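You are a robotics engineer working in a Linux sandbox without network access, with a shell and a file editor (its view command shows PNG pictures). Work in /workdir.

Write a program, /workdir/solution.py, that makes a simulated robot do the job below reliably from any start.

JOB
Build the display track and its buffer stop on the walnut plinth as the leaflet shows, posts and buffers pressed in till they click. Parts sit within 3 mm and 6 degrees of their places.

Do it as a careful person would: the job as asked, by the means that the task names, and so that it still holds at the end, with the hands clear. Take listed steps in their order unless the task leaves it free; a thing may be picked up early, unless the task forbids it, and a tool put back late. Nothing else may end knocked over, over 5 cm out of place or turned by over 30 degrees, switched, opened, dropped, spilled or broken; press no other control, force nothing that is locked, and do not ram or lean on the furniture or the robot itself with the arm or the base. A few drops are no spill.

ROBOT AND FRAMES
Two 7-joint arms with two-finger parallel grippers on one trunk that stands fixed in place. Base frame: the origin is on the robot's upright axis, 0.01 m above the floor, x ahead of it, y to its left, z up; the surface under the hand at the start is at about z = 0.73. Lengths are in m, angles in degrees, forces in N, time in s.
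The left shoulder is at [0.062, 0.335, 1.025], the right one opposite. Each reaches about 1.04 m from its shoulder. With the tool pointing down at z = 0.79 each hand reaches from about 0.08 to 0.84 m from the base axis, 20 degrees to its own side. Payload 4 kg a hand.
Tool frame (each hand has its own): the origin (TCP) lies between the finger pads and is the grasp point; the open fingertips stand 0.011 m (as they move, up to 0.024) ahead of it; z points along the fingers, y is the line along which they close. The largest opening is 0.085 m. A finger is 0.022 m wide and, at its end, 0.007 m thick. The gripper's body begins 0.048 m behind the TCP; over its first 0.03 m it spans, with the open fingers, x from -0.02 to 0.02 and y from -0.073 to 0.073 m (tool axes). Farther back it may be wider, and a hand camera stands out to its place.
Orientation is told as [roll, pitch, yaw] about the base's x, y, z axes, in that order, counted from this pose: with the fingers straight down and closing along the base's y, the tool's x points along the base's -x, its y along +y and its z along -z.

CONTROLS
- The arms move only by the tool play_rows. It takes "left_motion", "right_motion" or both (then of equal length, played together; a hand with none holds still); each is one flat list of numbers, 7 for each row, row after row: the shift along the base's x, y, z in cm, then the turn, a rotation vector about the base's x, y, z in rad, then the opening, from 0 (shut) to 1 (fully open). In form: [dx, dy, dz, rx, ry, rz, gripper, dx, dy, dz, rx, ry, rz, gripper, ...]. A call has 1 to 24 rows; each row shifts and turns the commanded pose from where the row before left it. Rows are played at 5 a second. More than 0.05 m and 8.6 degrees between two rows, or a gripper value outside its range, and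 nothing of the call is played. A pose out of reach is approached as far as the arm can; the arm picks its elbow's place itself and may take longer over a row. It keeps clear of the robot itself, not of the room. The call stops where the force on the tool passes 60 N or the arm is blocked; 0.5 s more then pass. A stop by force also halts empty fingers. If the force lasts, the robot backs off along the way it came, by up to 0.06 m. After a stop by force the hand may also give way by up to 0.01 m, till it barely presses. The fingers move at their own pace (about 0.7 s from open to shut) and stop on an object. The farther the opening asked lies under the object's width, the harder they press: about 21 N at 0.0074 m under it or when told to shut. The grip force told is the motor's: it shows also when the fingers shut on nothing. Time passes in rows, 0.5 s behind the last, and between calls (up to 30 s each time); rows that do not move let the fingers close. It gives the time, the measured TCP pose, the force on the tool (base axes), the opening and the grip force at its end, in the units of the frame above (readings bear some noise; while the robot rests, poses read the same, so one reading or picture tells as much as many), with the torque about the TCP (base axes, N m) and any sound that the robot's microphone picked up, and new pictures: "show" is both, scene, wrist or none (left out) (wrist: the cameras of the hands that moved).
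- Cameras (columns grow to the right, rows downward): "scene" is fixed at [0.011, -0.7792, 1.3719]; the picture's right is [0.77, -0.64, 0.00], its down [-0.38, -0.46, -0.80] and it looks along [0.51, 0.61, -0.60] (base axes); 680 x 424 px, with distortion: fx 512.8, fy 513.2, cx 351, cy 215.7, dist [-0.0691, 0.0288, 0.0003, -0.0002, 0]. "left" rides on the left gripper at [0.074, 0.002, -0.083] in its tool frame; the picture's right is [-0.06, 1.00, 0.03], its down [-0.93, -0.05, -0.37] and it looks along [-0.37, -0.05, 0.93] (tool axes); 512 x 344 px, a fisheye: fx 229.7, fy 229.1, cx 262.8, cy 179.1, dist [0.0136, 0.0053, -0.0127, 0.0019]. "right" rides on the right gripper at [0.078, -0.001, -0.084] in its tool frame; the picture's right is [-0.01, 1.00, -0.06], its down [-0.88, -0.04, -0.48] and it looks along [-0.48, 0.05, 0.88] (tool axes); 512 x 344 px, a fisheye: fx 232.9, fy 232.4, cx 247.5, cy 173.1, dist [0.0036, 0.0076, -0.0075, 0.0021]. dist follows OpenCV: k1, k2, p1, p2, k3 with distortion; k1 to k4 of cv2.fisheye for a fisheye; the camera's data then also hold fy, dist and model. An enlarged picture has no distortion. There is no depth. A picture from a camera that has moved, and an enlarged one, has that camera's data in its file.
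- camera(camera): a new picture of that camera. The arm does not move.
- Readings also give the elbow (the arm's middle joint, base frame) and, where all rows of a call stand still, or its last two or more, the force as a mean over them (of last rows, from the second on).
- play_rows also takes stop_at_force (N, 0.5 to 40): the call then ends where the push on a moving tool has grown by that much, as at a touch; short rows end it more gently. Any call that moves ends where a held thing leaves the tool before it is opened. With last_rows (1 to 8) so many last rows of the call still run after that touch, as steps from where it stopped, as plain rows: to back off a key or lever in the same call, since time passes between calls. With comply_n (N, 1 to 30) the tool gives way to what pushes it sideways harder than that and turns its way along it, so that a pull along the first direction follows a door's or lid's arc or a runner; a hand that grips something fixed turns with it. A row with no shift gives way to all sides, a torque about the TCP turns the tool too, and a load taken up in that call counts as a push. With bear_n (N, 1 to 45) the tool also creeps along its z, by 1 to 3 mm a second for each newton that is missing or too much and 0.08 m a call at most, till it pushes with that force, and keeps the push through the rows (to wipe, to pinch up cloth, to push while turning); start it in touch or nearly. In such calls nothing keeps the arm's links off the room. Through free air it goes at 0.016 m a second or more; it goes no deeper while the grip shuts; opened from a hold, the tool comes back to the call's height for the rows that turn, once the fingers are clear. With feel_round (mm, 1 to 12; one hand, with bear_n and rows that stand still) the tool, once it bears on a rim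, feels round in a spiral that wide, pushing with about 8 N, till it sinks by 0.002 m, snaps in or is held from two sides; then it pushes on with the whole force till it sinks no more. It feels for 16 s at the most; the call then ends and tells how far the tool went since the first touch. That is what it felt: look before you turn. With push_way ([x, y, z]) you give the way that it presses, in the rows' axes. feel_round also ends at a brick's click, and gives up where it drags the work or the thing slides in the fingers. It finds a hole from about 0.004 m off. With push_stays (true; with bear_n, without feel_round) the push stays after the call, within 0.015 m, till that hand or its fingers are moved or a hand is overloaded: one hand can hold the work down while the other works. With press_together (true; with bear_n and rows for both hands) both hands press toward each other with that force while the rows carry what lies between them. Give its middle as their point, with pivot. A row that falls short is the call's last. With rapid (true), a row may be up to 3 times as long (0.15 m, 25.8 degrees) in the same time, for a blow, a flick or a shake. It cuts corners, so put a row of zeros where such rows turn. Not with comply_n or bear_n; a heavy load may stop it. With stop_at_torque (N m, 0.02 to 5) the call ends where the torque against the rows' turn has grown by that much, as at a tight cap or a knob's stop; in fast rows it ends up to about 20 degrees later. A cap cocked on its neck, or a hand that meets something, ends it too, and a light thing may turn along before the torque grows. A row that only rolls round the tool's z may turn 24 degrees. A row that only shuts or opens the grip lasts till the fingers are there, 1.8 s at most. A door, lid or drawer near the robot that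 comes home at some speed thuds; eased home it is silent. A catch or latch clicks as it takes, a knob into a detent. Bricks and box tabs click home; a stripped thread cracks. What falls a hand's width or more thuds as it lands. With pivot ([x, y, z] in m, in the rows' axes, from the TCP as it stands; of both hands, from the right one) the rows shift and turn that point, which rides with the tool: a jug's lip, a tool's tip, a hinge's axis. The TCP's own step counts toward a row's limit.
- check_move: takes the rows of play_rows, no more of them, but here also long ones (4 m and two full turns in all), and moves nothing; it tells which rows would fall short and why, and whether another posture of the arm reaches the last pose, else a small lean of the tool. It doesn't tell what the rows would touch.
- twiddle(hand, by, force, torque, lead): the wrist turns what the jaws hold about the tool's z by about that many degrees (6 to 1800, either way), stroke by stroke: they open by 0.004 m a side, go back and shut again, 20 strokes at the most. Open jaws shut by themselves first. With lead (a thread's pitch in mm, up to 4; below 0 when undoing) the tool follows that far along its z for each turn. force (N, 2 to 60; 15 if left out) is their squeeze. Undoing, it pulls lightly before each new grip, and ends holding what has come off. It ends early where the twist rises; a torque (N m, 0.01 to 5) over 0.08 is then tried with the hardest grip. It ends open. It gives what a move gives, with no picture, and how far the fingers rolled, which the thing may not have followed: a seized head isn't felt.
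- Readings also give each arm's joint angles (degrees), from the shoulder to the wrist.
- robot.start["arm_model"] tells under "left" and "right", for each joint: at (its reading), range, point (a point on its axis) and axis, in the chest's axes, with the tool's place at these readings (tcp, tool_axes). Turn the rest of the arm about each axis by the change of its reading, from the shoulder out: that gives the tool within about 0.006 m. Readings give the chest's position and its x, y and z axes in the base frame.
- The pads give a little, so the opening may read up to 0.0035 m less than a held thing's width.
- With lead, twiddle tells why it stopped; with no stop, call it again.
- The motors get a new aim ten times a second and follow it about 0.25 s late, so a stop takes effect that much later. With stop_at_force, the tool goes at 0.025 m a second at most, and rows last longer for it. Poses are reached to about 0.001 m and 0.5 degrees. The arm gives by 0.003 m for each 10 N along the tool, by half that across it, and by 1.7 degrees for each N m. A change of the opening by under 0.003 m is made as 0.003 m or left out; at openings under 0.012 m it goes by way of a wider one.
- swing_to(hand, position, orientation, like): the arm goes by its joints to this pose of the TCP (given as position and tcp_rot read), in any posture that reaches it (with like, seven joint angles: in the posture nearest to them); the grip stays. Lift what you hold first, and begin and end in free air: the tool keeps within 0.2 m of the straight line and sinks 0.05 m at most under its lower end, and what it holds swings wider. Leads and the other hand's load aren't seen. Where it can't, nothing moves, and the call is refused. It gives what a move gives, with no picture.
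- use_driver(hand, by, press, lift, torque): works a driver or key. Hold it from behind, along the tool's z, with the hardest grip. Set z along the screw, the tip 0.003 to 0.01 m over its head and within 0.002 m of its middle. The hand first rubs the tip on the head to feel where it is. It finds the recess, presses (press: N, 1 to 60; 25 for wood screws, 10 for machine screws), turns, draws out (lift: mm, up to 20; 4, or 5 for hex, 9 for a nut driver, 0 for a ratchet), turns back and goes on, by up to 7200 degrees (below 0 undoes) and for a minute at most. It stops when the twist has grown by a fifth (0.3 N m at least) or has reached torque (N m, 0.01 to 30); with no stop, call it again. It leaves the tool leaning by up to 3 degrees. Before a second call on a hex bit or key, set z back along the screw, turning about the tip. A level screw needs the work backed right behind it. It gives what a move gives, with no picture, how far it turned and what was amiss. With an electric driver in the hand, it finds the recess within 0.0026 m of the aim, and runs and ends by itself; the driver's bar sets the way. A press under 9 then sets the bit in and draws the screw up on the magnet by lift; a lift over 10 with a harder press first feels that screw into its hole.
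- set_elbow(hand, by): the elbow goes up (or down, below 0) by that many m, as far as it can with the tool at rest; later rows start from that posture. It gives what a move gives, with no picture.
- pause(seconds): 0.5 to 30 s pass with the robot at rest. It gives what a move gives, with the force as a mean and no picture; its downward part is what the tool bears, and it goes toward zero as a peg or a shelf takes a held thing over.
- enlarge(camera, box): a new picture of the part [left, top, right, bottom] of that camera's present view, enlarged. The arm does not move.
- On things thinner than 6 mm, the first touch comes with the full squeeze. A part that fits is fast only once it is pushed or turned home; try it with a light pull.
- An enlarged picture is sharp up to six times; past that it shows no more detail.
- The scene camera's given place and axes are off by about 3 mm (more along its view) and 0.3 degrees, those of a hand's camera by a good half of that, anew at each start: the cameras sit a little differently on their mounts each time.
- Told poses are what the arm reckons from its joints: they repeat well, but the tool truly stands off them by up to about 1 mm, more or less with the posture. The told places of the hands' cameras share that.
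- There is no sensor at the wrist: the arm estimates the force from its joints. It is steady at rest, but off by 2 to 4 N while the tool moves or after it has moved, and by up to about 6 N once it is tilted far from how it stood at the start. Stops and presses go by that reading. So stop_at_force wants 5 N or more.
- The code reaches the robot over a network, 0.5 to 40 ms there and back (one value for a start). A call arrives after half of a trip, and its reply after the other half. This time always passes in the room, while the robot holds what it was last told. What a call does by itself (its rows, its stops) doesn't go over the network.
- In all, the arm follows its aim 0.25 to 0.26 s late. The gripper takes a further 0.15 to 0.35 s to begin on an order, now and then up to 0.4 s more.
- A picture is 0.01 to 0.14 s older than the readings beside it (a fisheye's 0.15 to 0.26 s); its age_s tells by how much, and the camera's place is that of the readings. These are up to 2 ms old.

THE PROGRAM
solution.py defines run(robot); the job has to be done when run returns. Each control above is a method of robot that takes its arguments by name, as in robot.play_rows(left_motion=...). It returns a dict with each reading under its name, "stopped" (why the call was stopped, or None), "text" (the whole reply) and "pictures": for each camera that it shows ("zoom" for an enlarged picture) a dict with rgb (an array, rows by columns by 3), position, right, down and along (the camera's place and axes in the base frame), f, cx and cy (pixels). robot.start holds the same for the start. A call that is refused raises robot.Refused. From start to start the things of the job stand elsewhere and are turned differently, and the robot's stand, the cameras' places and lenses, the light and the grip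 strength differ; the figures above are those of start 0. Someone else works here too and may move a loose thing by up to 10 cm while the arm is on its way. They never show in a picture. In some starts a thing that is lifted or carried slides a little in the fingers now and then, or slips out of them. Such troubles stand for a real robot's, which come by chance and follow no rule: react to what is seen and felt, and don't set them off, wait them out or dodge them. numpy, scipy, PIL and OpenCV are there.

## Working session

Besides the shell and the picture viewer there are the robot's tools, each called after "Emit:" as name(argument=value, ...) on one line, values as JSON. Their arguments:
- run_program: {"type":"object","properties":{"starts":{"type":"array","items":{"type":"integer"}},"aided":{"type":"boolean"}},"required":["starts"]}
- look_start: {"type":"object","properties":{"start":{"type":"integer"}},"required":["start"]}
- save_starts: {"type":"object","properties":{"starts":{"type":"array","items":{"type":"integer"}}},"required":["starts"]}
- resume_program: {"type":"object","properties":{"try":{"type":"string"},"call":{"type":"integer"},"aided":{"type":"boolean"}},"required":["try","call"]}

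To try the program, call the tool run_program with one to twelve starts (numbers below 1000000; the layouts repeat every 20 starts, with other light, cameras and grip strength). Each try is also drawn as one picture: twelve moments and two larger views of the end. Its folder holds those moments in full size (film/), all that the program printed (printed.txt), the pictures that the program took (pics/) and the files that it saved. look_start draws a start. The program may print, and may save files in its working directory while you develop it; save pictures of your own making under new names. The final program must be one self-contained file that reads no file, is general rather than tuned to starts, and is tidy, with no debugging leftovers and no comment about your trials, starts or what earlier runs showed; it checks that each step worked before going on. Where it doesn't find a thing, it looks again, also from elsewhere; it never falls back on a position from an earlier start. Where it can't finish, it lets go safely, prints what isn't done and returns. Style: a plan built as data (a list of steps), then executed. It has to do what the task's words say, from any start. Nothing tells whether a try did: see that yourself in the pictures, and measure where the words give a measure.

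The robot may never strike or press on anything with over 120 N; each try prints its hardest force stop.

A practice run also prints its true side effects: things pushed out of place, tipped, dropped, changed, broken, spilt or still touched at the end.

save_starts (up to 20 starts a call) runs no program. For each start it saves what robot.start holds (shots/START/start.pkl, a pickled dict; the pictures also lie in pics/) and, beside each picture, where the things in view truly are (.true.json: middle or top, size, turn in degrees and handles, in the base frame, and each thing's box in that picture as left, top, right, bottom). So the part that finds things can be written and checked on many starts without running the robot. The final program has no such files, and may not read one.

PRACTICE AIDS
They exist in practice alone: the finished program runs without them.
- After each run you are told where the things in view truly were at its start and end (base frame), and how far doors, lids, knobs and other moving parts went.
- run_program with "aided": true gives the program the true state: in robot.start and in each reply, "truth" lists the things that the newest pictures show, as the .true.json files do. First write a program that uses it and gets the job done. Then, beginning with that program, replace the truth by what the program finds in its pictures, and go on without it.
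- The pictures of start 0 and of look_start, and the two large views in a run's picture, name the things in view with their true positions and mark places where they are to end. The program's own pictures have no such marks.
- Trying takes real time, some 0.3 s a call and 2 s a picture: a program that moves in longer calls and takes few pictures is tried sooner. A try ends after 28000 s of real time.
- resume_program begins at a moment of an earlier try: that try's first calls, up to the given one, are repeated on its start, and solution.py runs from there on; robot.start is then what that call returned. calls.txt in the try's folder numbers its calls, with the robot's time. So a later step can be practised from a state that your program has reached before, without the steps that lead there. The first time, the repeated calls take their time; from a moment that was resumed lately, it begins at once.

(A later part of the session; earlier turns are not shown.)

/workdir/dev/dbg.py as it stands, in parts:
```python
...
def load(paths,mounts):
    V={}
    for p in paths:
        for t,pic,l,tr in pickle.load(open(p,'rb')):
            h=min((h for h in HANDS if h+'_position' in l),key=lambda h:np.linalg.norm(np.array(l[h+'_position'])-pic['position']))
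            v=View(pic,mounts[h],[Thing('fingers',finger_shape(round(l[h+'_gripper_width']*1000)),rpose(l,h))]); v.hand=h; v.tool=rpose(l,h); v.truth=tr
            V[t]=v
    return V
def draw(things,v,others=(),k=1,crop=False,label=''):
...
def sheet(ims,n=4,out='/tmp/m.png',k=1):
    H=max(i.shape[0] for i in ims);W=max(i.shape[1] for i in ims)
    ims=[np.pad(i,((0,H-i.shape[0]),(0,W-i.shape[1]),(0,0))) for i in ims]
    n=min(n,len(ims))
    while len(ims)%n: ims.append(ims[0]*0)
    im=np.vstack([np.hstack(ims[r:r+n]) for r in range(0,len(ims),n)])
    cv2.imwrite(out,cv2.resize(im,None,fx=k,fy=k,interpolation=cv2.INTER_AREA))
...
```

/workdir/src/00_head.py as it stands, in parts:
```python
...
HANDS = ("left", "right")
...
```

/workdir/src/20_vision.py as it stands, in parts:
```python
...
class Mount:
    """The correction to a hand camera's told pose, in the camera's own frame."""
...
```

```bash
cd /workdir && cat src/40_bench.py src/50_planner.py src/70_builder.py
```

```text
# --------------------------------------------------------------------------
# The bench: what is known to stand where
# --------------------------------------------------------------------------

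SLAB = Shape().block((0, 2000), (-1500, 1500), (-1000, 0))


class Bench:
    """The plinth with what is built on it, the loose parts, and everything that must be left alone."""

    def __init__(self, plinth, scale):
        self.plinth, self.scale = plinth, scale
        self.height = plinth.place[2] - 20 * MM * scale
        self.upright = plinth.pose[:3, 2]
        self.shapes = {name: kind.shape(scale) for name, kind in KINDS.items()}
        self.fixtures = {}
        self.loose = []
        self.built = {}

    def seat(self, step):
        """Where the step's part belongs, given where the plinth or the part that takes it stands."""
        seat = self.plinth.pose @ frame(step.seat[:3, 3] * self.scale * MM, step.seat[:3, :3])
        if step.into:
            seat = self.part(step.into.name).pose @ inverse(self.seat(step.into)) @ seat
        return seat

    def way(self, step):
        return self.seat(step)[:3, :3] @ step.seat[:3, :3].T @ step.way

    def part(self, name):
        return self.built[name].at(self.plinth.pose @ self.built[name].pose)

    def mount(self, name, part):
        self.built[name] = part.at(inverse(self.plinth.pose) @ part.pose)

    def work(self):
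        """The plinth and what is built on it as one thing, standing flat on the table."""
        up = self.plinth.pose[:3, 2]
        pose = turned(self.plinth.pose, np.cross(up, self.upright), angle(up, self.upright))
        pose[2, 3] = self.height + 20 * MM * self.scale
        return Thing("work", Group([self.plinth.at(frame()), *self.built.values()]), pose)

    def things(self, but=None):
        things = [self.plinth, *map(self.part, self.built), *self.fixtures.values(), *self.loose]
        return [thing for thing in things if thing is not but]

    def room(self, but=None, extra=()):
        """Everything a hand has to keep off, with a wall assumed right behind the farthest thing."""
        facing = self.fixtures["leaflet"].pose
        depth = max(apply(inverse(facing), thing.corners)[:, 0].max() for thing in self.things())
        wall = Thing("wall", SLAB, facing @ frame((depth + 40 * MM, 0, 1)))
        table = Thing("table", SLAB, frame((0, 0, self.height)))
        return Room([table, wall, *self.things(but), *extra])


class Room:
    """Things to keep clear of."""
    PLENTY = 20 * MM

    def __init__(self, things):
        self.things = things
        self.low = np.array([thing.corners.min(axis=0) for thing in things])
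        self.high = np.array([thing.corners.max(axis=0) for thing in things])

    def gap_to(self, points, most=PLENTY):
        near = np.all((points.min(axis=0) < self.high + most) & (points.max(axis=0) > self.low - most), axis=1)
        for k in np.flatnonzero(near):
            close = points[points[:, 2] < self.high[k, 2] + most]
            close = close[np.all((close > self.low[k] - most) & (close < self.high[k] + most), axis=1)]
            if len(close):
                most = min(most, self.things[k].distance(close).min())
            if most < 0:
                break
        return most

    def gap(self, arm, pose, opening, load=None):
        """The clearance of the arm and its load with the tool at that pose, up to PLENTY."""
        fingers, wrist = arm.body(pose, opening)
        gap = self.gap_to(apply(pose, fingers.shape.skin(4 * MM)))
        if gap > 0:
            gap = min(gap, self.gap_to(apply(pose, wrist.shape.skin(10 * MM)), 24 * MM) - 4 * MM)
        if gap > 0:
            forearm = np.linspace(arm.linkage.wrist(pose), arm.linkage.shoulder, 15)
            gap = min(gap, self.gap_to(forearm, 70 * MM) - 50 * MM)
        if gap > 0 and load:
            gap = self.gap_to(apply(pose @ load.pose, load.shape.skin(4 * MM)), gap)
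        return gap


# --------------------------------------------------------------------------
# Planning: routes, grasps and handovers
# --------------------------------------------------------------------------

STAND_OFF = 45 * MM
PICK_SLACKS, PUT_SLACKS = (14, 9, 5), (7,)
DETOURS = [(0, 0), (0, 40), (50, 40), (0, 90), (90, 90), (170, 90), (60, 180), (200, 200)]


def glide(start, end, long_way=False, stride=15 * MM, twist=6):
    """Poses from start to end; the tool leans the short way and rolls either way."""
    axis, lean = np.cross(start[:3, 2], end[:3, 2]), angle(start[:3, 2], end[:3, 2])
    roll = heading(turned(start, axis, lean)[:3, :3].T @ end[:3, 0])
    roll -= np.copysign(360, roll) * long_way
    shift = end[:3, 3] - start[:3, 3]
    count = int(max(np.linalg.norm(shift) / stride, np.hypot(lean, roll) / twist)) + 1
    return [shifted(turned(start, axis, lean * t) @ turn(Z, roll * t), shift * t)
            for t in np.arange(1, count + 1) / count]


def followable(arm, poses):
    """Whether the arm can pass through the poses without winding its wrist past the end of its range."""
    rolls = arm.joints[6:]
    for pose in poses:
        options = arm.linkage.postures(pose)[:, 6]
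        rolls = options[np.any(np.abs(options[:, None] - rolls) < 90, axis=1)]
        if not len(rolls):
            return False
    return True


def routes(arm, room, goal):
    """Free ways to the goal, the most direct first, each as a list of legs."""
    start, opening = arm.aim, arm.width
    margin = min(15 * MM, *(room.gap(arm, pose, opening, arm.load) - 2 * MM for pose in (start, goal)))
    for (back, up), long_way in itertools.product(DETOURS, (False, True)):
        first, last = (shifted(pose, np.array([-back, 0, up]) * MM) for pose in (start, goal))
        for via, pose in ((first, start), (last, goal)):
            via[0, 3] = max(via[0, 3], min(pose[0, 3], 0.3))
            via[2, 3] = max(pose[2, 3], min(start[2, 3], goal[2, 3]) + up * MM)
        legs = [(start, first, False), (first, last, long_way), (last, goal, False)]
        if (followable(arm, [pose for leg in legs for pose in glide(*leg, 80 * MM, 25)])
                and all(room.gap(arm, pose, opening, arm.load) > margin for leg in legs for pose in glide(*leg))):
            yield [leg for leg in legs if leg[2] or not np.allclose(leg[0], leg[1])]


def backed(pose, distance=STAND_OFF):
    return pose @ frame(-distance * Z)


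@dataclass(eq=False)
class Grasp:
    """The tool's pose in a part's frame, the width between the pads, and how awkward a hold it is."""
    tool: np.ndarray
    width: float
    cost: float


@lru_cache(maxsize=None)
def grasps(kind, scale):
    found = []
    for rank, pinch in enumerate(KINDS[kind].pinches):
        forward = -Z if pinch.axis is not Z else -X
        base = frame(axes=np.column_stack([np.cross(pinch.axis, forward), pinch.axis, forward]))
        for spot, pitch, flip, bite in itertools.product(pinch.spots, range(0, 360, 15), (0, 180), pinch.bites):
            tool = frame(np.array(spot) * scale * MM) @ base @ turn(Y, pitch) @ turn(Z, flip)
            width = pinch.width * scale * MM
            cost = 40 * rank + 0.5 * np.linalg.norm(np.subtract(spot, pinch.spots[0])) + 2.5 * (pinch.bites[0] - bite)
            found.append(Grasp(backed(tool, fingertip(width) - bite * scale * MM), width, cost))
    return found


@dataclass(eq=False)
class Hold:
    """An arm with a grasp on a part, which is taken as spun about its axis, and how far the jaws may open."""
    arm: Arm
    grasp: Grasp
    spin: np.ndarray
    opening: float
    cost: float

    def tool(self, pose):
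        return pose @ self.spin @ self.grasp.tool


def strain(arm, poses):
    """How near the arm comes to the ends of its reach and of its wrist's range; infinite beyond them."""
    postures = [arm.linkage.postures(pose) for pose in poses]
    if not all(map(len, postures)) or np.ptp([joints[0, 6] for joints in postures]) > 90:
        return np.inf
    stretch = max(map(arm.linkage.stretch, poses))
    return (300 * max(0, stretch - 0.95) + 0.3 * max(0, abs(postures[0][0, 6]) - 140)
            + 3 * (len(ELBOWS) - min(map(len, postures))) + 30 * max(0, -arm.side * poses[0][1, 3]))


def holds(arm, room, kind, pose, choice, slacks, most_lean):
    """The ways in which the arm can reach a part at that pose; the best for each grasp of the choice."""
    best = {}
    spins = [turn(Z, spin) for spin in KINDS[kind].spins]
    for grasp, spin in itertools.product(choice, spins):
        tool = pose @ spin @ grasp.tool
        if -tool[2, 2] < np.cos(np.radians(most_lean)) or abs(tool[2, 1]) > most_lean / 150:
            continue
        cost = grasp.cost + 0.4 * angle(tool[:3, 2], -Z) + 20 * abs(tool[2, 1])
        if grasp in best and best[grasp].cost <= cost or arm.linkage.stretch(tool) > 0.99:
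            continue
        for slack in slacks:
            opening = grasp.width + slack * MM
            if room.gap(arm, tool, opening) > 1.2 * MM:
                cost += 1.5 * (slacks[0] - slack) + strain(arm, [tool, backed(tool), shifted(tool, STAND_OFF * Z)])
                clear = min(room.gap(arm, backed(tool, d), opening) - d / 15 for d in (15 * MM, STAND_OFF)) > 0
                if clear and cost < (best[grasp].cost if grasp in best else np.inf):
                    best[grasp] = Hold(arm, grasp, spin, opening, cost)
                break
    return best


def plan_poke(arms, room, point):
    """An arm and a tool pose that set the shut fingertips on a point from above."""
    options = []
    for arm, yaw, lean in itertools.product(arms, range(0, 360, 30), (0, -15, 15, -30, 30)):
        tip = np.array([11 * MM * np.sign(lean), 0, fingertip(0)])
        tool = frame(point) @ turn(Z, yaw) @ turn(Y, -lean) @ FINGERS_DOWN @ frame(-tip)
        if room.gap(arm, shifted(tool, 5 * MM * Z), 0) > 3 * MM:
            options.append((abs(lean) + strain(arm, [tool, backed(tool)]) + 0.02 * apart(arm.pose, tool)[1]
                            + 20 * apart(arm.pose, tool)[0], arm, tool))
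    return cheapest(options, "no hand can reach there")


def cheapest(options, complaint):
    cost, *choice = min(options, key=lambda option: option[0], default=[np.inf])
    if cost == np.inf:
        raise Setback(complaint)
    return choice


def meeting(room, giver, taker, place):
    """A pose near that place for a part that passes from one hold to the other, or None."""
    first, second = giver.grasp.tool[:3, 2], taker.grasp.tool[:3, 2]
    if not 55 < angle(first, second) < 130 or apart(giver.grasp.tool, taker.grasp.tool)[0] < 40 * MM:
        return None
    giving = Room(giver.arm.body(giver.grasp.tool, giver.grasp.width + 12 * MM))
    for back in (0, 20 * MM, STAND_OFF):
        for piece in taker.arm.body(backed(taker.grasp.tool, back), taker.grasp.width + 16 * MM):
            if giving.gap_to(apply(piece.pose, piece.shape.skin(10 * MM))) < 10 * MM:
                return None
    left, up = unit(second - first) * giver.arm.side, -unit(first + second)
    level = frame(axes=np.array([np.cross(left, up), left, up]))
    options = []
    for yaw, pitch in itertools.product((0, -20, 20, -40, 40), (0, -25, 25)):
        pose = frame(place) @ turn(Z, yaw) @ turn(Y, pitch) @ level
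        tools = [(hold.arm, pose @ hold.grasp.tool) for hold in (giver, taker)]
        cost = 0.2 * (abs(yaw) + abs(pitch)) + sum(strain(arm, [tool, backed(tool)]) for arm, tool in tools)
        if cost < np.inf and all(room.gap(arm, tool, 40 * MM) > 15 * MM for arm, tool in tools):
            options.append((cost, pose))
    return min(options, key=lambda option: option[0])[1] if options else None


@dataclass
class Transfer:
    """How a part gets to its seat: picked with one hold, put with one, and handed over if they differ."""
    part: Thing
    pick: Hold
    put: Hold
    meeting: np.ndarray = None

    @property
    def cost(self):
        return self.pick.cost + self.put.cost


def plan_transfer(bench, arms, parts, seat, most_lean=47):
    """The easiest way to bring one of the parts to the seat, or None."""
    kind, room = parts[0].kind, bench.room(but=parts[0] if len(parts) == 1 else None)
    every = grasps(kind, bench.scale)
    puts = {arm: holds(arm, room, kind, seat, every, PUT_SLACKS, most_lean) for arm in arms}

    def picks(arm, choice):
        return [(part, pick) for part in parts for pick in
                holds(arm, bench.room(but=part), kind, part.pose, choice, PICK_SLACKS, most_lean).values()]

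    direct = [Transfer(part, pick, puts[arm][pick.grasp]) for arm in arms for part, pick in picks(arm, puts[arm])]
    if direct:
        return min(direct, key=lambda transfer: transfer.cost)
    passed = [Transfer(part, pick, put) for giver, taker in itertools.permutations(arms)
              for part, pick in picks(giver, every) for put in puts[taker].values()]
    place = np.array([min(0.45, bench.plinth.place[0] - 0.06), 0, bench.height + 0.14])
    for transfer in sorted(passed, key=lambda transfer: transfer.cost)[:2000]:
        transfer.meeting = meeting(room, transfer.pick, transfer.put, place)
        if transfer.meeting is not None:
            return transfer
    return None


# --------------------------------------------------------------------------
# Building
# --------------------------------------------------------------------------

GOOD_FIT = 0.5


def sliding(shift, degrees):
    """Uncertainty of a pose that can only slide and turn on a plane across the third axis."""
    return spread(np.array([shift, shift, 0.6]), np.array([0.3, 0.3, degrees]))


def around(points, margin):
    return np.vstack([points + side * margin for side in (X, -X, Y, -Y)])


def refit(thing, views, doubts, others=(), axes=np.eye(3)):
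    """The thing fitted with ever wider doubts until it sits well on its edges, or None."""
    best, score = None, GOOD_FIT
    for doubt in doubts:
        seen, merit = fit(thing, views, doubt, others, axes)
        if merit > score:
            best, score = seen, merit
        if score > GOOD_FIT + 0.15:
            break
    return best


class Builder:
    """Does the steps with both arms, and keeps the bench up to date."""

    def __init__(self, robot):
        self.arms = [Arm(robot, hand) for hand in HANDS]
        self.bench = None

    def other(self, arm):
        return self.arms[arm is self.arms[0]]

    @property
    def clicks(self):
        return sum(arm.clicks for arm in self.arms)

    def travel(self, arm, goal):
        other = self.other(arm)
        room = self.bench.room(extra=other.body(other.pose, other.width) + other.carried(other.pose))
        arm.aim = shifted(arm.aim, arm.pose[:3, 3] - arm.aim[:3, 3])
        for legs in routes(arm, room, goal):
            if arm.can_follow([pose for leg in legs for pose in glide(*leg, 0.2, 40)]):
                poses = [pose for leg in legs for pose in (leg[0], *glide(*leg, 34 * MM, 7.5))]
                if not arm.move(*poses[1:]):
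                    raise Setback(f"the {arm.hand} hand was stopped on its way")
                return
        raise Setback(f"the {arm.hand} hand has no free way")

    def park(self, arm):
        goal = frame((0.32, 0.5 * arm.side, self.bench.height + 0.24)) @ turn(Z, 90 * arm.side) @ FINGERS_DOWN
        if apart(arm.pose, goal)[0] > 20 * MM:
            self.travel(arm, goal)

    def close_on(self, arm, tool, width):
        """Reaches to the pose from its stand-off and shuts the jaws on something of that width."""
        opening = arm.jaws
        arm.move(backed(tool, 30 * MM), rest=1)
        arm.nudge(tool, stop_at_force=8, rest=0)
        if apart(arm.pose, tool)[0] < 3 * MM:
            arm.set_jaws(0)
            if abs(arm.width - width) < 3.5 * MM:
                return
        self.let_go(arm, opening)
        raise Setback("the fingers did not get hold of the part")

    def let_go(self, arm, opening):
        arm.load = None
        arm.set_jaws(opening)
        arm.move(backed(arm.aim), stride=12 * MM)

    def pick(self, part, hold):
        arm = hold.arm
        self.park(self.other(arm))
        arm.set_jaws(hold.opening)
        self.travel(arm, backed(hold.tool(part.pose)))
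        view = arm.look(around(part.corners, 8 * MM))
        seen = refit(part, [view], [spread(np.array([2, 2, 1]), 1.5), spread(5, 6)], self.bench.things(but=part))
        if seen is None:
            self.bench.loose.remove(part)
            raise Setback(f"the {part.kind} is no longer where it was")
        shift, degrees = apart(part.pose, seen.pose)
        part.pose = seen.pose
        if shift > 4 * MM or degrees > 6:
            raise Setback(f"the {part.kind} has moved")
        self.close_on(arm, hold.tool(part.pose), hold.grasp.width)
        self.bench.loose.remove(part)
        arm.load = part.at(inverse(arm.pose) @ part.pose @ hold.spin)
        arm.move(shifted(arm.aim, 12 * MM * Z), shifted(arm.aim, STAND_OFF * Z), stride=10 * MM, rest=0)

    def hand_over(self, transfer):
        giver, taker, grasp = transfer.pick.arm, transfer.put.arm, transfer.put.grasp
        taker.set_jaws(grasp.width + 16 * MM)
        self.travel(giver, transfer.meeting @ inverse(giver.load.pose))
        self.travel(taker, backed(transfer.meeting @ grasp.tool))
        self.see_load(giver, giver.look(around(giver.carried(giver.pose)[0].corners, 8 * MM)))
        part = giver.carried(giver.pose)[0]
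        part = refit(part, [taker.look(part.corners)], [spread(1.5, 1.5)], giver.body(giver.pose, giver.width)) or part
        self.close_on(taker, part.pose @ grasp.tool, grasp.width)
        taker.load = part.at(inverse(taker.pose) @ part.pose)
        self.let_go(giver, giver.width + 12 * MM)
        self.park(giver)

    def see_load(self, arm, view):
        """Measures how the load sits between the pads."""
        pose, doubt = arm.pose, spread if KINDS[arm.load.kind].round else sliding
        part = refit(arm.carried(pose)[0], [view], [doubt(1, 2), doubt(4, 5), doubt(6, 15)], axes=pose[:3, [2, 0, 1]])
        if part is None:
            arm.play([np.zeros(6)])
            raise Setback(f"the {arm.load.kind} sits askew in the fingers")
        arm.load = part.at(inverse(pose) @ part.pose)

    def watch(self, arm, step):
        """Measures the load, if any, and the work round the step's seat in one picture."""
        bench = self.bench
        seated = Thing(step.kind, bench.shapes[step.kind], bench.seat(step))
        corners = np.vstack([thing.corners for thing in (seated, *arm.carried(arm.pose))])
        view = arm.look(np.vstack([around(corners, 12 * MM), around(seated.place, (30 if step.into else 65) * MM)]))
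        if arm.load:
            self.see_load(arm, view)
        screens = bench.loose + (arm.carried(arm.pose) or [seated])
        work = refit(bench.work(), [view], [sliding(2, 0.7), sliding(6, 2)], screens)
        if work is None:
            raise Setback("the plinth is no longer where it was")
        bench.plinth.pose = work.pose
        if step.into:
            name = step.into.name
            screens += [bench.part(other) for other in bench.built if other != name]
            bench.mount(name, refit(bench.part(name), [view], [spread(0.7, 0.7)], screens) or bench.part(name))
        return view

    def wiggle(self, arm, way, radius):
        """Bears lightly along the way and circles across it, so that the load finds its seat."""
        across = unit(np.cross(way, self.bench.plinth.pose[:3, 1]))
        base, centre = shifted(arm.aim, 2 * MM * way), arm.carried(arm.pose)[0].place
        poses = []
        for phase in np.linspace(0, 1, 21):
            offset = turn(way, 990 * phase)[:3, :3] @ across * radius * np.sqrt(phase)
            poses.append(shifted(turned(base, way, 0.4 * radius / MM * np.sin(10 * phase), centre), offset))
        arm.move(*poses, base, rest=0)

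    def insert(self, step, hold):
        """Brings the load into its seat; a part that clicks goes in far enough to stay there by itself."""
        arm, bench = hold.arm, self.bench
        depth, enough = step.depth * MM * bench.scale, (4.5 if step.clicks else 1.3) * MM

        def goal(short):
            return shifted(bench.seat(step) @ hold.spin @ inverse(arm.load.pose), -short * bench.way(step))

        def advance(short, **options):
            arm.nudge(goal(short), bench.seat(step)[:3, 3] - short * bench.way(step), **options)
            note("lined", short * 1000, step_between(goal(0) @ arm.load.pose, arm.pose @ arm.load.pose) * 1000)

        def missing():
            return step_between(arm.pose, goal(0))[:3] @ bench.way(step)

        self.travel(arm, shifted(goal(depth + 8 * MM), 25 * MM * Z))
        self.watch(arm, step)
        for attempt in range(4):
            arm.move(goal(depth + 7 * MM), stride=10 * MM)
            self.watch(arm, step)
            for gap in (4, 2):
                advance(depth + gap * MM, rest=1)
            if step.way is X:
                if attempt:
                    advance(depth - 1 * MM, rest=0)
                    self.wiggle(arm, bench.way(step), 1.2 * MM)
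                advance(2 * MM, stride=2 * MM, stop_at_force=7)
                self.watch(arm, step)
            else:
                for radius in (0, 1.3 * MM, 2.2 * MM):
                    if radius:
                        self.wiggle(arm, bench.way(step), radius)
                    advance(-3 * MM, stride=2 * MM, stop_at_force=7, rest=0)
                    if missing() < enough:
                        break
            note("missing", missing() * 1000)
            if missing() < enough:
                return
            arm.move(shifted(arm.aim, (missing() - depth - 3 * MM) * bench.way(step)), stride=5 * MM, rest=0)
        raise Setback(f"the {step.kind} does not go into its seat")

    def press(self, step):
        """Presses a post home with the shut fingertips."""
        post, clicks = self.bench.part(step.name), self.clicks
        arm, tool = plan_poke(self.arms, self.bench.room(), apply(post.pose, POST_TOP * self.bench.scale))
        self.park(self.other(arm))
        arm.set_jaws(0)
        self.travel(arm, shifted(tool, 25 * MM * Z))
        arm.nudge(shifted(tool, 4 * MM * Z), rest=1)
        for force in (20, 40):
            if self.clicks == clicks:
                arm.move(shifted(arm.aim, -28 * MM * Z), stride=2 * MM, stop_at_force=force, rest=0)
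        arm.move(shifted(arm.aim, 30 * MM * Z))
        return arm

    def squeeze(self, step):
        """Presses a buffer home by shutting the jaws on its head and the back of the beam."""
        bench = self.bench
        endwise = [grasp for grasp in grasps(step.kind, bench.scale) if abs(grasp.tool[2, 1]) > 0.9]
        hold, = cheapest([(hold.cost + 20 * apart(arm.pose, bench.seat(step))[0], hold) for arm in self.arms for hold in
                          holds(arm, bench.room(), step.kind, bench.seat(step), endwise, (24,), 47).values()],
                         "no hand can reach the buffer")
        arm = hold.arm
        self.park(self.other(arm))
        arm.set_jaws(hold.opening)
        self.travel(arm, backed(hold.tool(bench.seat(step))))
        self.watch(arm, step)
        tool = shifted(hold.tool(bench.seat(step)), 2 * MM * bench.way(step))
        arm.move(backed(tool, 25 * MM), rest=1)
        if arm.nudge(tool, stop_at_force=8, rest=0):
            arm.set_jaws(0)
        self.let_go(arm, hold.opening)
        return arm

    def check(self, arm, step):
        """Looks at the step's part in its seat; gives how far its farthest corner is off."""
        bench = self.bench
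        bench.built.pop(step.name, None)
        view = self.watch(arm, step)
        seated = Thing(step.kind, bench.shapes[step.kind], bench.seat(step))
        part = refit(seated, [view], [spread(1.5, 1.5), spread(4, 5)], bench.things())
        if part is None:
            raise Setback(f"the {step.kind} is not in its seat")
        bench.mount(step.name, part)
        note("seen", ps(inverse(bench.seat(step)) @ part.pose), np.linalg.norm(part.corners - seated.corners, axis=1).max() * 1000)

    def attempt(self, step):
        parts = [part for part in self.bench.loose if part.kind == step.kind]
        transfer = parts and plan_transfer(self.bench, self.arms, parts, self.bench.seat(step))
        if not transfer:
            raise Setback("no grasp")
        self.pick(transfer.part, transfer.pick)
        if transfer.meeting is not None:
            self.hand_over(transfer)
        arm, clicks = transfer.put.arm, self.clicks
        self.insert(step, transfer.put)
        if step.kind == "post" and self.clicks == clicks:
            arm.move(shifted(arm.aim, -20 * MM * Z), stride=2 * MM, stop_at_force=min(30, 0.5 * arm.grip), rest=0)
        self.let_go(arm, transfer.put.opening)
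        self.check(arm, step)
        for _ in range(2):
            if step.clicks and self.clicks == clicks:
                self.check(self.squeeze(step) if step.way is X else self.press(step), step)
        note("CLICKS", self.clicks - clicks)
```

```bash
cd /workdir && cat dev/dbg.py dev/trace.py dev/aid.py dev/e4.py dev/e3.py dev/t_plan.py lay.py mont.py; ls runs runs/007_start0 runs/010_start9
```

```text
import glob,pickle,sys,time
exec(''.join(open(f).read() for f in sorted(glob.glob('/workdir/src/*.py'))))
np.set_printoptions(precision=2,suppress=True,linewidth=170)
def rpose(l,h): return frame(l[h+'_position'],Rotation.from_euler('xyz',l[h+'_tcp_rot'],degrees=True).as_matrix()@FINGERS_DOWN[:3,:3])
def load(paths,mounts):
    V={}
    for p in paths:
        for t,pic,l,tr in pickle.load(open(p,'rb')):
            h=min((h for h in HANDS if h+'_position' in l),key=lambda h:np.linalg.norm(np.array(l[h+'_position'])-pic['position']))
            v=View(pic,mounts[h],[Thing('fingers',finger_shape(round(l[h+'_gripper_width']*1000)),rpose(l,h))]); v.hand=h; v.tool=rpose(l,h); v.truth=tr
            V[t]=v
    return V
def draw(things,v,others=(),k=1,crop=False,label=''):
    im=cv2.resize(v.picture['rgb'][:,:,::-1].copy(),None,fx=k,fy=k,interpolation=cv2.INTER_CUBIC); al=[]
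    for t in things:
        p=probe(t,v,1.2*MM,[o for o in others if o is not t])
        if not len(p.points): continue
        w=p.match(np.zeros(len(p.points)),.3*MM)[1]
        for u,a in zip((v.project(p.points)+.5)*k-.5,w):
            cv2.circle(im,tuple(int(c*16) for c in u),14,(0,int(255*min(1,2*a)),int(255*min(1,2-2*a))) if a>.25 else (255,0,255),-1,cv2.LINE_AA,4); al.append(u)
    if crop and al:
        al=np.array(al); c=(al.min(0)+al.max(0))/2; r=(al.max(0)-al.min(0)).max()/2*1.25
        im=cv2.warpAffine(im,np.array([[256/r,0,256-256/r*c[0]],[0,256/r,256-256/r*c[1]]]),(512,512),flags=cv2.INTER_CUBIC)
    cv2.putText(im,label,(3,14),0,.5,(0,0,0),3); cv2.putText(im,label,(3,14),0,.5,(0,255,255),1)
    return im
def sheet(ims,n=4,out='/tmp/m.png',k=1):
    H=max(i.shape[0] for i in ims);W=max(i.shape[1] for i in ims)
    ims=[np.pad(i,((0,H-i.shape[0]),(0,W-i.shape[1]),(0,0))) for i in ims]
    n=min(n,len(ims))
    while len(ims)%n: ims.append(ims[0]*0)
    im=np.vstack([np.hstack(ims[r:r+n]) for r in range(0,len(ims),n)])
    cv2.imwrite(out,cv2.resize(im,None,fx=k,fy=k,interpolation=cv2.INTER_AREA))
def ps(T): return f"{T[:3,3]*1000} {Rotation.from_matrix(T[:3,:3]).as_euler('xyz',degrees=True)}"

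import pickle,time,traceback,os
np.set_printoptions(precision=2,suppress=True,linewidth=200)
_L=open('trace.txt','w'); _N=[0,0]
def note(*a): print(*a,file=_L,flush=True)
def ps(T): return f"{T[:3,3]*1000} {Rotation.from_matrix(T[:3,:3]).as_euler('xyz',degrees=True)}"
class Spy:
    def __init__(s,r): s._r=r; s.start=r.start; s.Refused=r.Refused; s.truth=r.start.get('truth')
    def __getattr__(s,n):
        def f(**k):
            r=getattr(s._r,n)(**k); _N[0]+=1
            if r.get('truth'): s.truth=r['truth']
            if n in('play_rows','swing_to','pause'):
                for h in HANDS:
                    if h+'_motion' in k or k.get('hand')==h:
                        m=np.array(k.get(h+'_motion',[0]*7)).reshape(-1,7); o={a:b for a,b in k.items() if 'motion' not in a and n=='play_rows'}
                        extra=[l for l in r['text'].split('\n') if l.strip() and not l.startswith(('left_','right_','chest','time_s')) and 'joints allow' not in l]
                        note(f"  #{_N[0]} t{r['time_s']:.0f} {h[0]} n{len(m)} d{m[:,:3].sum(0)*10} {o or ''} -> {np.array(r[h+'_position'])*1000} F{np.array(r[h+'_contact_force'])} w{r[h+'_gripper_width']*1000:.1f} g{r[h+'_grip_force']} J7 {r[h+'_joint angles'][6]} | {' '.join(extra).replace('the force on the tool changed by as much as was asked; the commanded pose now lies on the row','FORCE')[:330]}")
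            elif n=='check_move' and 'fall short' in r['text']: note('  check:',r['text'][:300])
            return r
        return f
def draw(things,v,others=(),label=''):
    im=v.picture['rgb'][:,:,::-1].copy()
    for t in things:
        p=probe(t,v,1.2*MM,[o for o in others if o is not t])
        if not len(p.points): continue
        w=p.match(np.zeros(len(p.points)),.3*MM)[1]
        for u,a in zip(v.project(p.points),w):
            cv2.circle(im,tuple(int(c*16) for c in u),12,(0,int(255*min(1,2*a)),int(255*min(1,2-2*a))) if a>.25 else (255,0,255),-1,cv2.LINE_AA,4)
    cv2.putText(im,label,(3,14),0,.5,(0,0,0),3); cv2.putText(im,label,(3,14),0,.5,(0,255,255),1)
    return im
_fit=fit
def fit(thing,views,doubt,others=(),axes=np.eye(3)):
    t,sc=_fit(thing,views,doubt,others,axes)
    if not QUIET[0]:
        _N[1]+=1; d=step_between(thing.pose,t.pose)
        note(f"  fit{_N[1]} {thing.kind} {sc:.2f} moved {d[:3]*1000} {np.degrees(d[3:])}")
        cv2.imwrite(f'f{_N[1]:03d}.jpg',draw([t],views[-1],others,f'{_N[1]} {thing.kind} {sc:.2f}'),[1,92])
    return t,sc
QUIET=[False]
def truth_bench(T, bench=None):
    pl=[t for t in T if 'plinth' in t['name']][0]; s=pl['size'][0]/.34
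    P=frame([*pl['centre'][:2],pl['foot_top_z'][1]])@turn(Z,pl['yaw'])
    b=bench or Bench(Thing('plinth',plinth_shape(s),P),s); s=b.scale
    yaw=(pl['yaw']%180)-90
    b.fixtures['leaflet']=Thing('leaflet',leaflet_shape(1.04),frame([*pl['centre'][:2],b.height])@turn(Z,yaw)@frame([.07*s+.012,0,0]))
    b.loose=[]
    for t in T:
        n=t['name']; F=frame(t['centre'])@turn(Z,t['yaw']); k=None
        if n=='oak sleeper': k,F='sleeper',F@turn(Z,90)
        if n=='black rail': k='rail'
        if n=='buffer stop post': k,F='post',F@frame([0,0,-.0285*s])
        if n=='red stop beam': k,F='beam',F@turn(X,90)
        if n=='brass stop lantern': k,F='lantern',F@frame([0,0,-.0095*s])
        if n=='black buffer': k,F='buffer',F@turn(Z,BUF_YAW)@turn(Y,-79)@frame([0,0,-.00425*s])
        if n=='buffer parts holder': b.fixtures['holder']=Thing('holder',holder_shape(s),F@frame([0,0,.008*s]))
        if k: b.loose.append(Thing(k,b.shapes[k],F))
    ps_=[t for t in b.loose if t.kind=='post']
    if 'holder' not in b.fixtures and len(ps_)==2:
        b.fixtures['holder']=Thing('holder',holder_shape(s),frame((ps_[0].place+ps_[1].place)/2,ps_[0].pose[:3,:3])@turn(Z,180)@frame([.028*s,0,0]))
    rs=[t for t in b.loose if t.kind=='rail' and t.place[2]>b.height+.012]
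    if len(rs)==2: b.fixtures['rest']=Thing('rest',rest_shape(s),frame([*(rs[0].place+rs[1].place)[:2]/2,b.height+.012*s],rs[0].pose[:3,:3]))
    return b
BUF_YAW=0
def aided_setup(robot):
    B=Builder(robot); T=list(robot.start['truth'])
    for a in B.arms:
        g=frame([.38,a.side*.3,1.06])@FINGERS_DOWN; a.swing(g,a.linkage.postures(g)[0]); a.look(); T+=robot.truth
    T=list({(t['name'],round(t['centre'][0]*50),round(t['centre'][1]*50)):t for t in T}.values())
    B.bench=b=truth_bench(T); views=[]
    P=frame(b.plinth.place)@turn(Z,heading(b.plinth.pose[:3,0])%180-90)
    for a in B.arms:
        B.park(B.other(a))
        pts=apply(P,np.array([[x,y,0] for x in(-.08,.08) for y in (-.05*a.side,.18*a.side)]))
        for x,y,z,yaw,tx,ty in [(0,.09,.08,20,0,-20),(-.02,.07,.09,100,-25,0),(-.02,.09,.09,100,15,0),(-.04,.07,.11,170,0,-10)]:
            g=P@frame([x,y*a.side,z])@turn(X,tx*a.side)@turn(Y,ty)@turn(Z,yaw*a.side)@FINGERS_DOWN
            B.travel(a,g); views.append(a.look(pts))
    QUIET[0]=True; pl,s=calibrate(b.plinth,b.scale,views); QUIET[0]=False
    note('cal',s,b.scale,ps(pl.pose),ps(b.plinth.pose),[ps(a.mount.offset) for a in B.arms])
    for v in views: fit(pl,[v],spread(1,.3))
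    B.bench=truth_bench(T,Bench(pl,s))
    return B
def lookat(B,pt,offs,pts=None,tag=None):
    a=B.arms[int(pt[1]<0)]; B.park(B.other(a)); a.set_jaws(.085); vs=[]
    for off in offs:
        o=[]; off=np.array(off)*[1,a.side,1]
        for yaw in range(0,360,30):
            t=turn(Z,yaw)@FINGERS_DOWN; sw=t[:3,:3]@unit(Z-.25*X); t=turned(t,np.cross(sw,-off),angle(sw,-off)); t=shifted(t,pt+off-apply(t,a.camera[:3,3]))
            if B.bench.room().gap(a,t,.085)>.015: o.append((strain(a,[t])+.05*apart(a.pose,t)[1]+.3*angle(t[:3,2],-Z),t))
        try:
            B.travel(a,cheapest(o,'no view')[0]); vs.append(a.look(pts))
            if tag: LOG.append((tag,a.hand,vs[-1].picture,a.pose,a.width)); v=a.look(around(pt,.1)); LOG.append((tag,a.hand,v.picture,a.pose,a.width))
        except Setback as e: note('lookat',e)
    return vs
LOG=[]
def orient(B,kind):
    b=B.bench
    for p in [p for p in b.loose if p.kind==kind]:
        v=lookat(B,p.place,[(-.06,.04,.22)],around(p.corners,.02))
        if not v: continue
        QUIET[0]=True
        r=[(fit(p.at(turned(p.pose,Z,k,p.middle)),v,sliding(3,15)),k) for k in (range(0,360,30) if kind=='buffer' else (0,180))]
        QUIET[0]=False
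        p.pose=fit(max(r,key=lambda x:x[0][1])[0][0],v,sliding(1,2))[0].pose
def run(robot):
    robot=Spy(robot); B=aided_setup(robot); b=B.bench
    for st in PLAN:
        note('==',st.name)
        try:
            if st.name in('beam','buffer 1'): orient(B,st.kind)
            if st.into and 'beam' not in b.built: break
            B.attempt(st)
        except Setback as e:
            note('SETBACK',e)
            if any(a.load for a in B.arms): break
            for a in B.arms:
                if a.dropped:
                    p=a.dropped.middle; note('dropped at',p,p[2]-b.height); p[2]=b.height; a.dropped=None
                    lookat(B,p,[(-.03,0,.3),(-.1,.1,.27),(-.1,-.1,.27)],None,st.name)
                    note([t for t in robot.truth if st.kind in t['name']])
                    LOG.append(('state',st.name,st.kind,p,b.scale,[(t.kind,t.pose) for t in b.things()],{a.hand:a.mount.offset for a in B.arms},robot.truth))
                    pickle.dump(LOG,open('drop.pkl','wb'))
        except Exception: note(traceback.format_exc()); break
import pickle,time
print=lambda *a:None
def run(robot):
    A={h:Arm(robot,h) for h in HANDS}; log=[]
    def shot(a,tag,pts=None):
        v=a.look(pts); log.append((tag,v.picture,{k:x for k,x in a.reading.items() if k.startswith(a.hand)},None))
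    T=robot.start['truth']; log.append(('start',robot.start['pictures']['left'],{k:x for k,x in robot.start.items() if k.startswith('left')},T))
    pl=[t for t in T if 'plinth' in t['name']][0]; P=frame(pl['centre'])@turn(Z,(pl['yaw']%180)-90); P[2,3]=pl['foot_top_z'][0]
    for h,a in A.items():
        g=frame([.38,a.side*.3,1.06])@FINGERS_DOWN; q=a.linkage.postures(g)[0]; t=a.reading['time_s']; q0=a.joints
        ok=a.swing(g,q); print(h,ok,a.reading['time_s'],q0,q.round(),a.joints,apart(a.pose,g)); shot(a,h+'_first')
    for h,a in A.items():
        home=a.aim
        for i,(x,y,z,yaw) in enumerate([(-.1,.33,.28,0),(.1,.35,.26,-20),(-.08,.07,.2,0)]):
            g=P@frame([x,y*a.side,z])@turn(Z,-yaw*a.side)@FINGERS_DOWN
            while not len(a.linkage.postures(g)): g=shifted(g,[-.01,0,0])
            ok=a.can_follow([g]); a.move(g); print(h,i,ok,g[:3,3].round(2),a.joints,a.linkage.postures(g)[0].round()); shot(a,f'{h}_s{i}')
        pts=apply(P,np.array([[x,y,.02] for x in(-.08,.08) for y in (-.05*a.side,.18*a.side)]))
        shot(a,h+'_c0',pts)
        for i,(x,y,z,yaw) in enumerate([(0,.09,.1,0),(-.02,.07,.12,100),(-.04,.07,.14,170)]):
            g=P@frame([x,y*a.side,z])@turn(Z,yaw*a.side)@FINGERS_DOWN
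            while not len(a.linkage.postures(g)): g=shifted(g,[-.01,0,0])
            a.move(g); shot(a,f'{h}_c{i+1}',pts)
        a.move(shifted(turned(g,Z,-80*a.side),[-.05,0,.1]),shifted(home,[-.08,P[1,3]+a.side*.12,0]))
    pickle.dump(log,open('log.pkl','wb'))
exec(open('dev/dbg.py').read()); exec(open('dev/aid.py').read())
from lay import truth
class R: pass
for i in [int(a) for a in sys.argv[1:]] or range(20):
    r=R(); r.start=pickle.load(open(f'shots/{i}/start.pkl','rb'))
    arms=[Arm(r,h) for h in HANDS]; b=truth_bench(truth(i)); out=[]
    for st in PLAN:
        t0=time.time(); parts=[p for p in b.loose if p.kind==st.kind]
        tr=plan_transfer(b,arms,parts,b.seat(st)) if parts else None
        b.mount(st.name,Thing(st.kind,b.shapes[st.kind],b.seat(st)))
        if tr: b.loose.remove(tr.part); out.append(f"{st.name[:3]}:{tr.pick.arm.hand[0]}{tr.put.arm.hand[0]} {tr.cost:.0f} t{angle(tr.pick.tool(tr.part.pose)[:3,2],-Z):.0f}/{angle(tr.put.tool(b.seat(st))[:3,2],-Z):.0f} {time.time()-t0:.0f}s")
        else: out.append(f"{st.name[:3]}:{'NONE' if parts else '-'}")
    print(i,' | '.join(out),flush=True)
import pickle,json,glob,cv2,numpy as np
def truth(i):
    seen={}
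    for c in ['scene','left','right']:
        for t in json.load(open(f'shots/{i}/pics/000_{c}.true.json'))['things']:
            seen[(t['name'],tuple(t['centre']))]=t
    return list(seen.values())
if __name__=='__main__':
  import sys
  ids=[int(a) for a in sys.argv[1:]] or range(20)
  ims=[]
  for i in ids:
    im=np.full((260,480,3),255,np.uint8)
    P=lambda x,y:(int((0.75-y)*330*16),int((0.95-x)*330*16))
    for x in np.arange(.2,1,.1): cv2.line(im,P(x,1),P(x,-1),(230,230,230),1,8,4)
    for y in np.arange(-.7,.8,.1): cv2.line(im,P(0,y),P(1,y),(230,230,230) if abs(y)>.01 else (150,150,150),1,8,4)
    T=truth(i); s=pickle.load(open(f'shots/{i}/start.pkl','rb'))
    for t in T:
        a=np.radians(t['yaw']);R=np.array([[np.cos(a),-np.sin(a)],[np.sin(a),np.cos(a)]])
        c=np.array(t['centre'][:2]);h=np.array(t['size'][:2])/2
        col={'oak sleeper':(60,140,220),'red stop beam':(0,0,255),'black rail':(0,0,0),'black buffer':(200,0,0),'brass stop lantern':(0,180,0)}.get(t['name'],(90,90,120))
        cv2.polylines(im,[np.array([P(*(c+R@(h*k))) for k in [(1,1),(1,-1),(-1,-1),(-1,1)]])],True,col,1,cv2.LINE_AA,4)
    for h in('left','right'): cv2.circle(im,P(*s[h+'_position'][:2]),40,(200,0,200),1,cv2.LINE_AA,4)
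    cv2.putText(im,str(i),(5,20),0,.6,(0,0,0),2); cv2.rectangle(im,(0,0),(479,259),(0,0,0))
    ims.append(im)
    pl=[t for t in T if 'plinth' in t['name']][0]
    print(i,pl['centre'],pl['size'][0],pl['yaw'],pl['foot_top_z'],'| tilts',[(t['name'][-6:],t['tilt'],t['size']) for t in T if t['tilt'] not in(0,) and not(t['tilt']==79 and 'buffer' in t['name'])],'n',len(T),[ (s[h+'_position'][2],s[h+'_tcp_rot'][2]) for h in('left','right')], {c:(p['rgb'].shape[1],round(p['f']),p['model'][:3]) for c,p in s['pictures'].items()}, [t['size'] for t in T if 'lantern' in t['name'] or 'beam' in t['name']])
  while len(ims)%4: ims.append(ims[0]*0)
  cv2.imwrite('/tmp/m.png',np.vstack([np.hstack(ims[r:r+4]) for r in range(0,len(ims),4)]))
import sys,cv2,numpy as np
out=sys.argv[1]; n=int(sys.argv[2]); sc=float(sys.argv[3]); fs=sys.argv[4:]
ims=[cv2.imread(f) for f in fs]
H=max(i.shape[0] for i in ims); W=max(i.shape[1] for i in ims)
o=[]
for f,i in zip(fs,ims):
    c=np.zeros((H,W,3),np.uint8); c[:i.shape[0],:i.shape[1]]=i
    c=cv2.resize(c,None,fx=sc,fy=sc,interpolation=cv2.INTER_CUBIC if sc>1 else cv2.INTER_AREA)
    t='/'.join(f.split('/')[-3:])[-34:-4]
    cv2.putText(c,t,(3,12),0,0.4,(0,0,0),3);cv2.putText(c,t,(3,12),0,0.4,(0,255,255),1)
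    o.append(c)
while len(o)%n: o.append(o[0]*0)
cv2.imwrite(out,np.vstack([np.hstack(o[r:r+n]) for r in range(0,len(o),n)]))
runs:
002_start3
004_start3
005_start3
006_start11
006_start25
006_start3
007_start0
007_start10
007_start14
007_start16
007_start17
007_start2
007_start4
007_start6
007_start7
008_start1
009_start1
009_start6
009_start8
009_start9
010_start1
010_start12
010_start13
010_start17
010_start18
010_start6
010_start8
010_start9

runs/007_start0:
calls.txt
film
film.png
log.pkl
pics
printed.txt
solution.py

runs/010_start9:
calls.txt
drop.pkl
f001.jpg
f002.jpg
f003.jpg
f004.jpg
f005.jpg
f006.jpg
f007.jpg
f008.jpg
f009.jpg
f010.jpg
f011.jpg
f012.jpg
f013.jpg
f014.jpg
f015.jpg
f016.jpg
f017.jpg
f018.jpg
f019.jpg
f020.jpg
f021.jpg
f022.jpg
f023.jpg
f024.jpg
f025.jpg
f026.jpg
f027.jpg
f028.jpg
f029.jpg
f030.jpg
f031.jpg
f032.jpg
f033.jpg
f034.jpg
f035.jpg
f036.jpg
f037.jpg
f038.jpg
f039.jpg
f040.jpg
f041.jpg
f042.jpg
f043.jpg
f044.jpg
f045.jpg
f046.jpg
f047.jpg
f048.jpg
f049.jpg
f050.jpg
f051.jpg
f052.jpg
f053.jpg
f054.jpg
f055.jpg
f056.jpg
f057.jpg
f058.jpg
f059.jpg
f060.jpg
f061.jpg
f062.jpg
f063.jpg
f064.jpg
f065.jpg
f066.jpg
f067.jpg
f068.jpg
f069.jpg
f070.jpg
f071.jpg
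f072.jpg
f073.jpg
film
film.png
pics
printed.txt
solution.py
trace.txt
```

```bash
cd /workdir && cat > /tmp/a.py <<'E'
exec(open('dev/dbg.py').read())
ims=[]
for r in ['007_start0','007_start7','007_start14']:
    V=load([f'runs/{r}/log.pkl'],{h:Mount() for h in HANDS})
    for t in ['left_s0','left_s2','right_s0']:
        ims.append(draw([],V[t],label=r+t))
sheet(ims,3)
E
python3 - < /tmp/a.py
```

```text
(no output)
```

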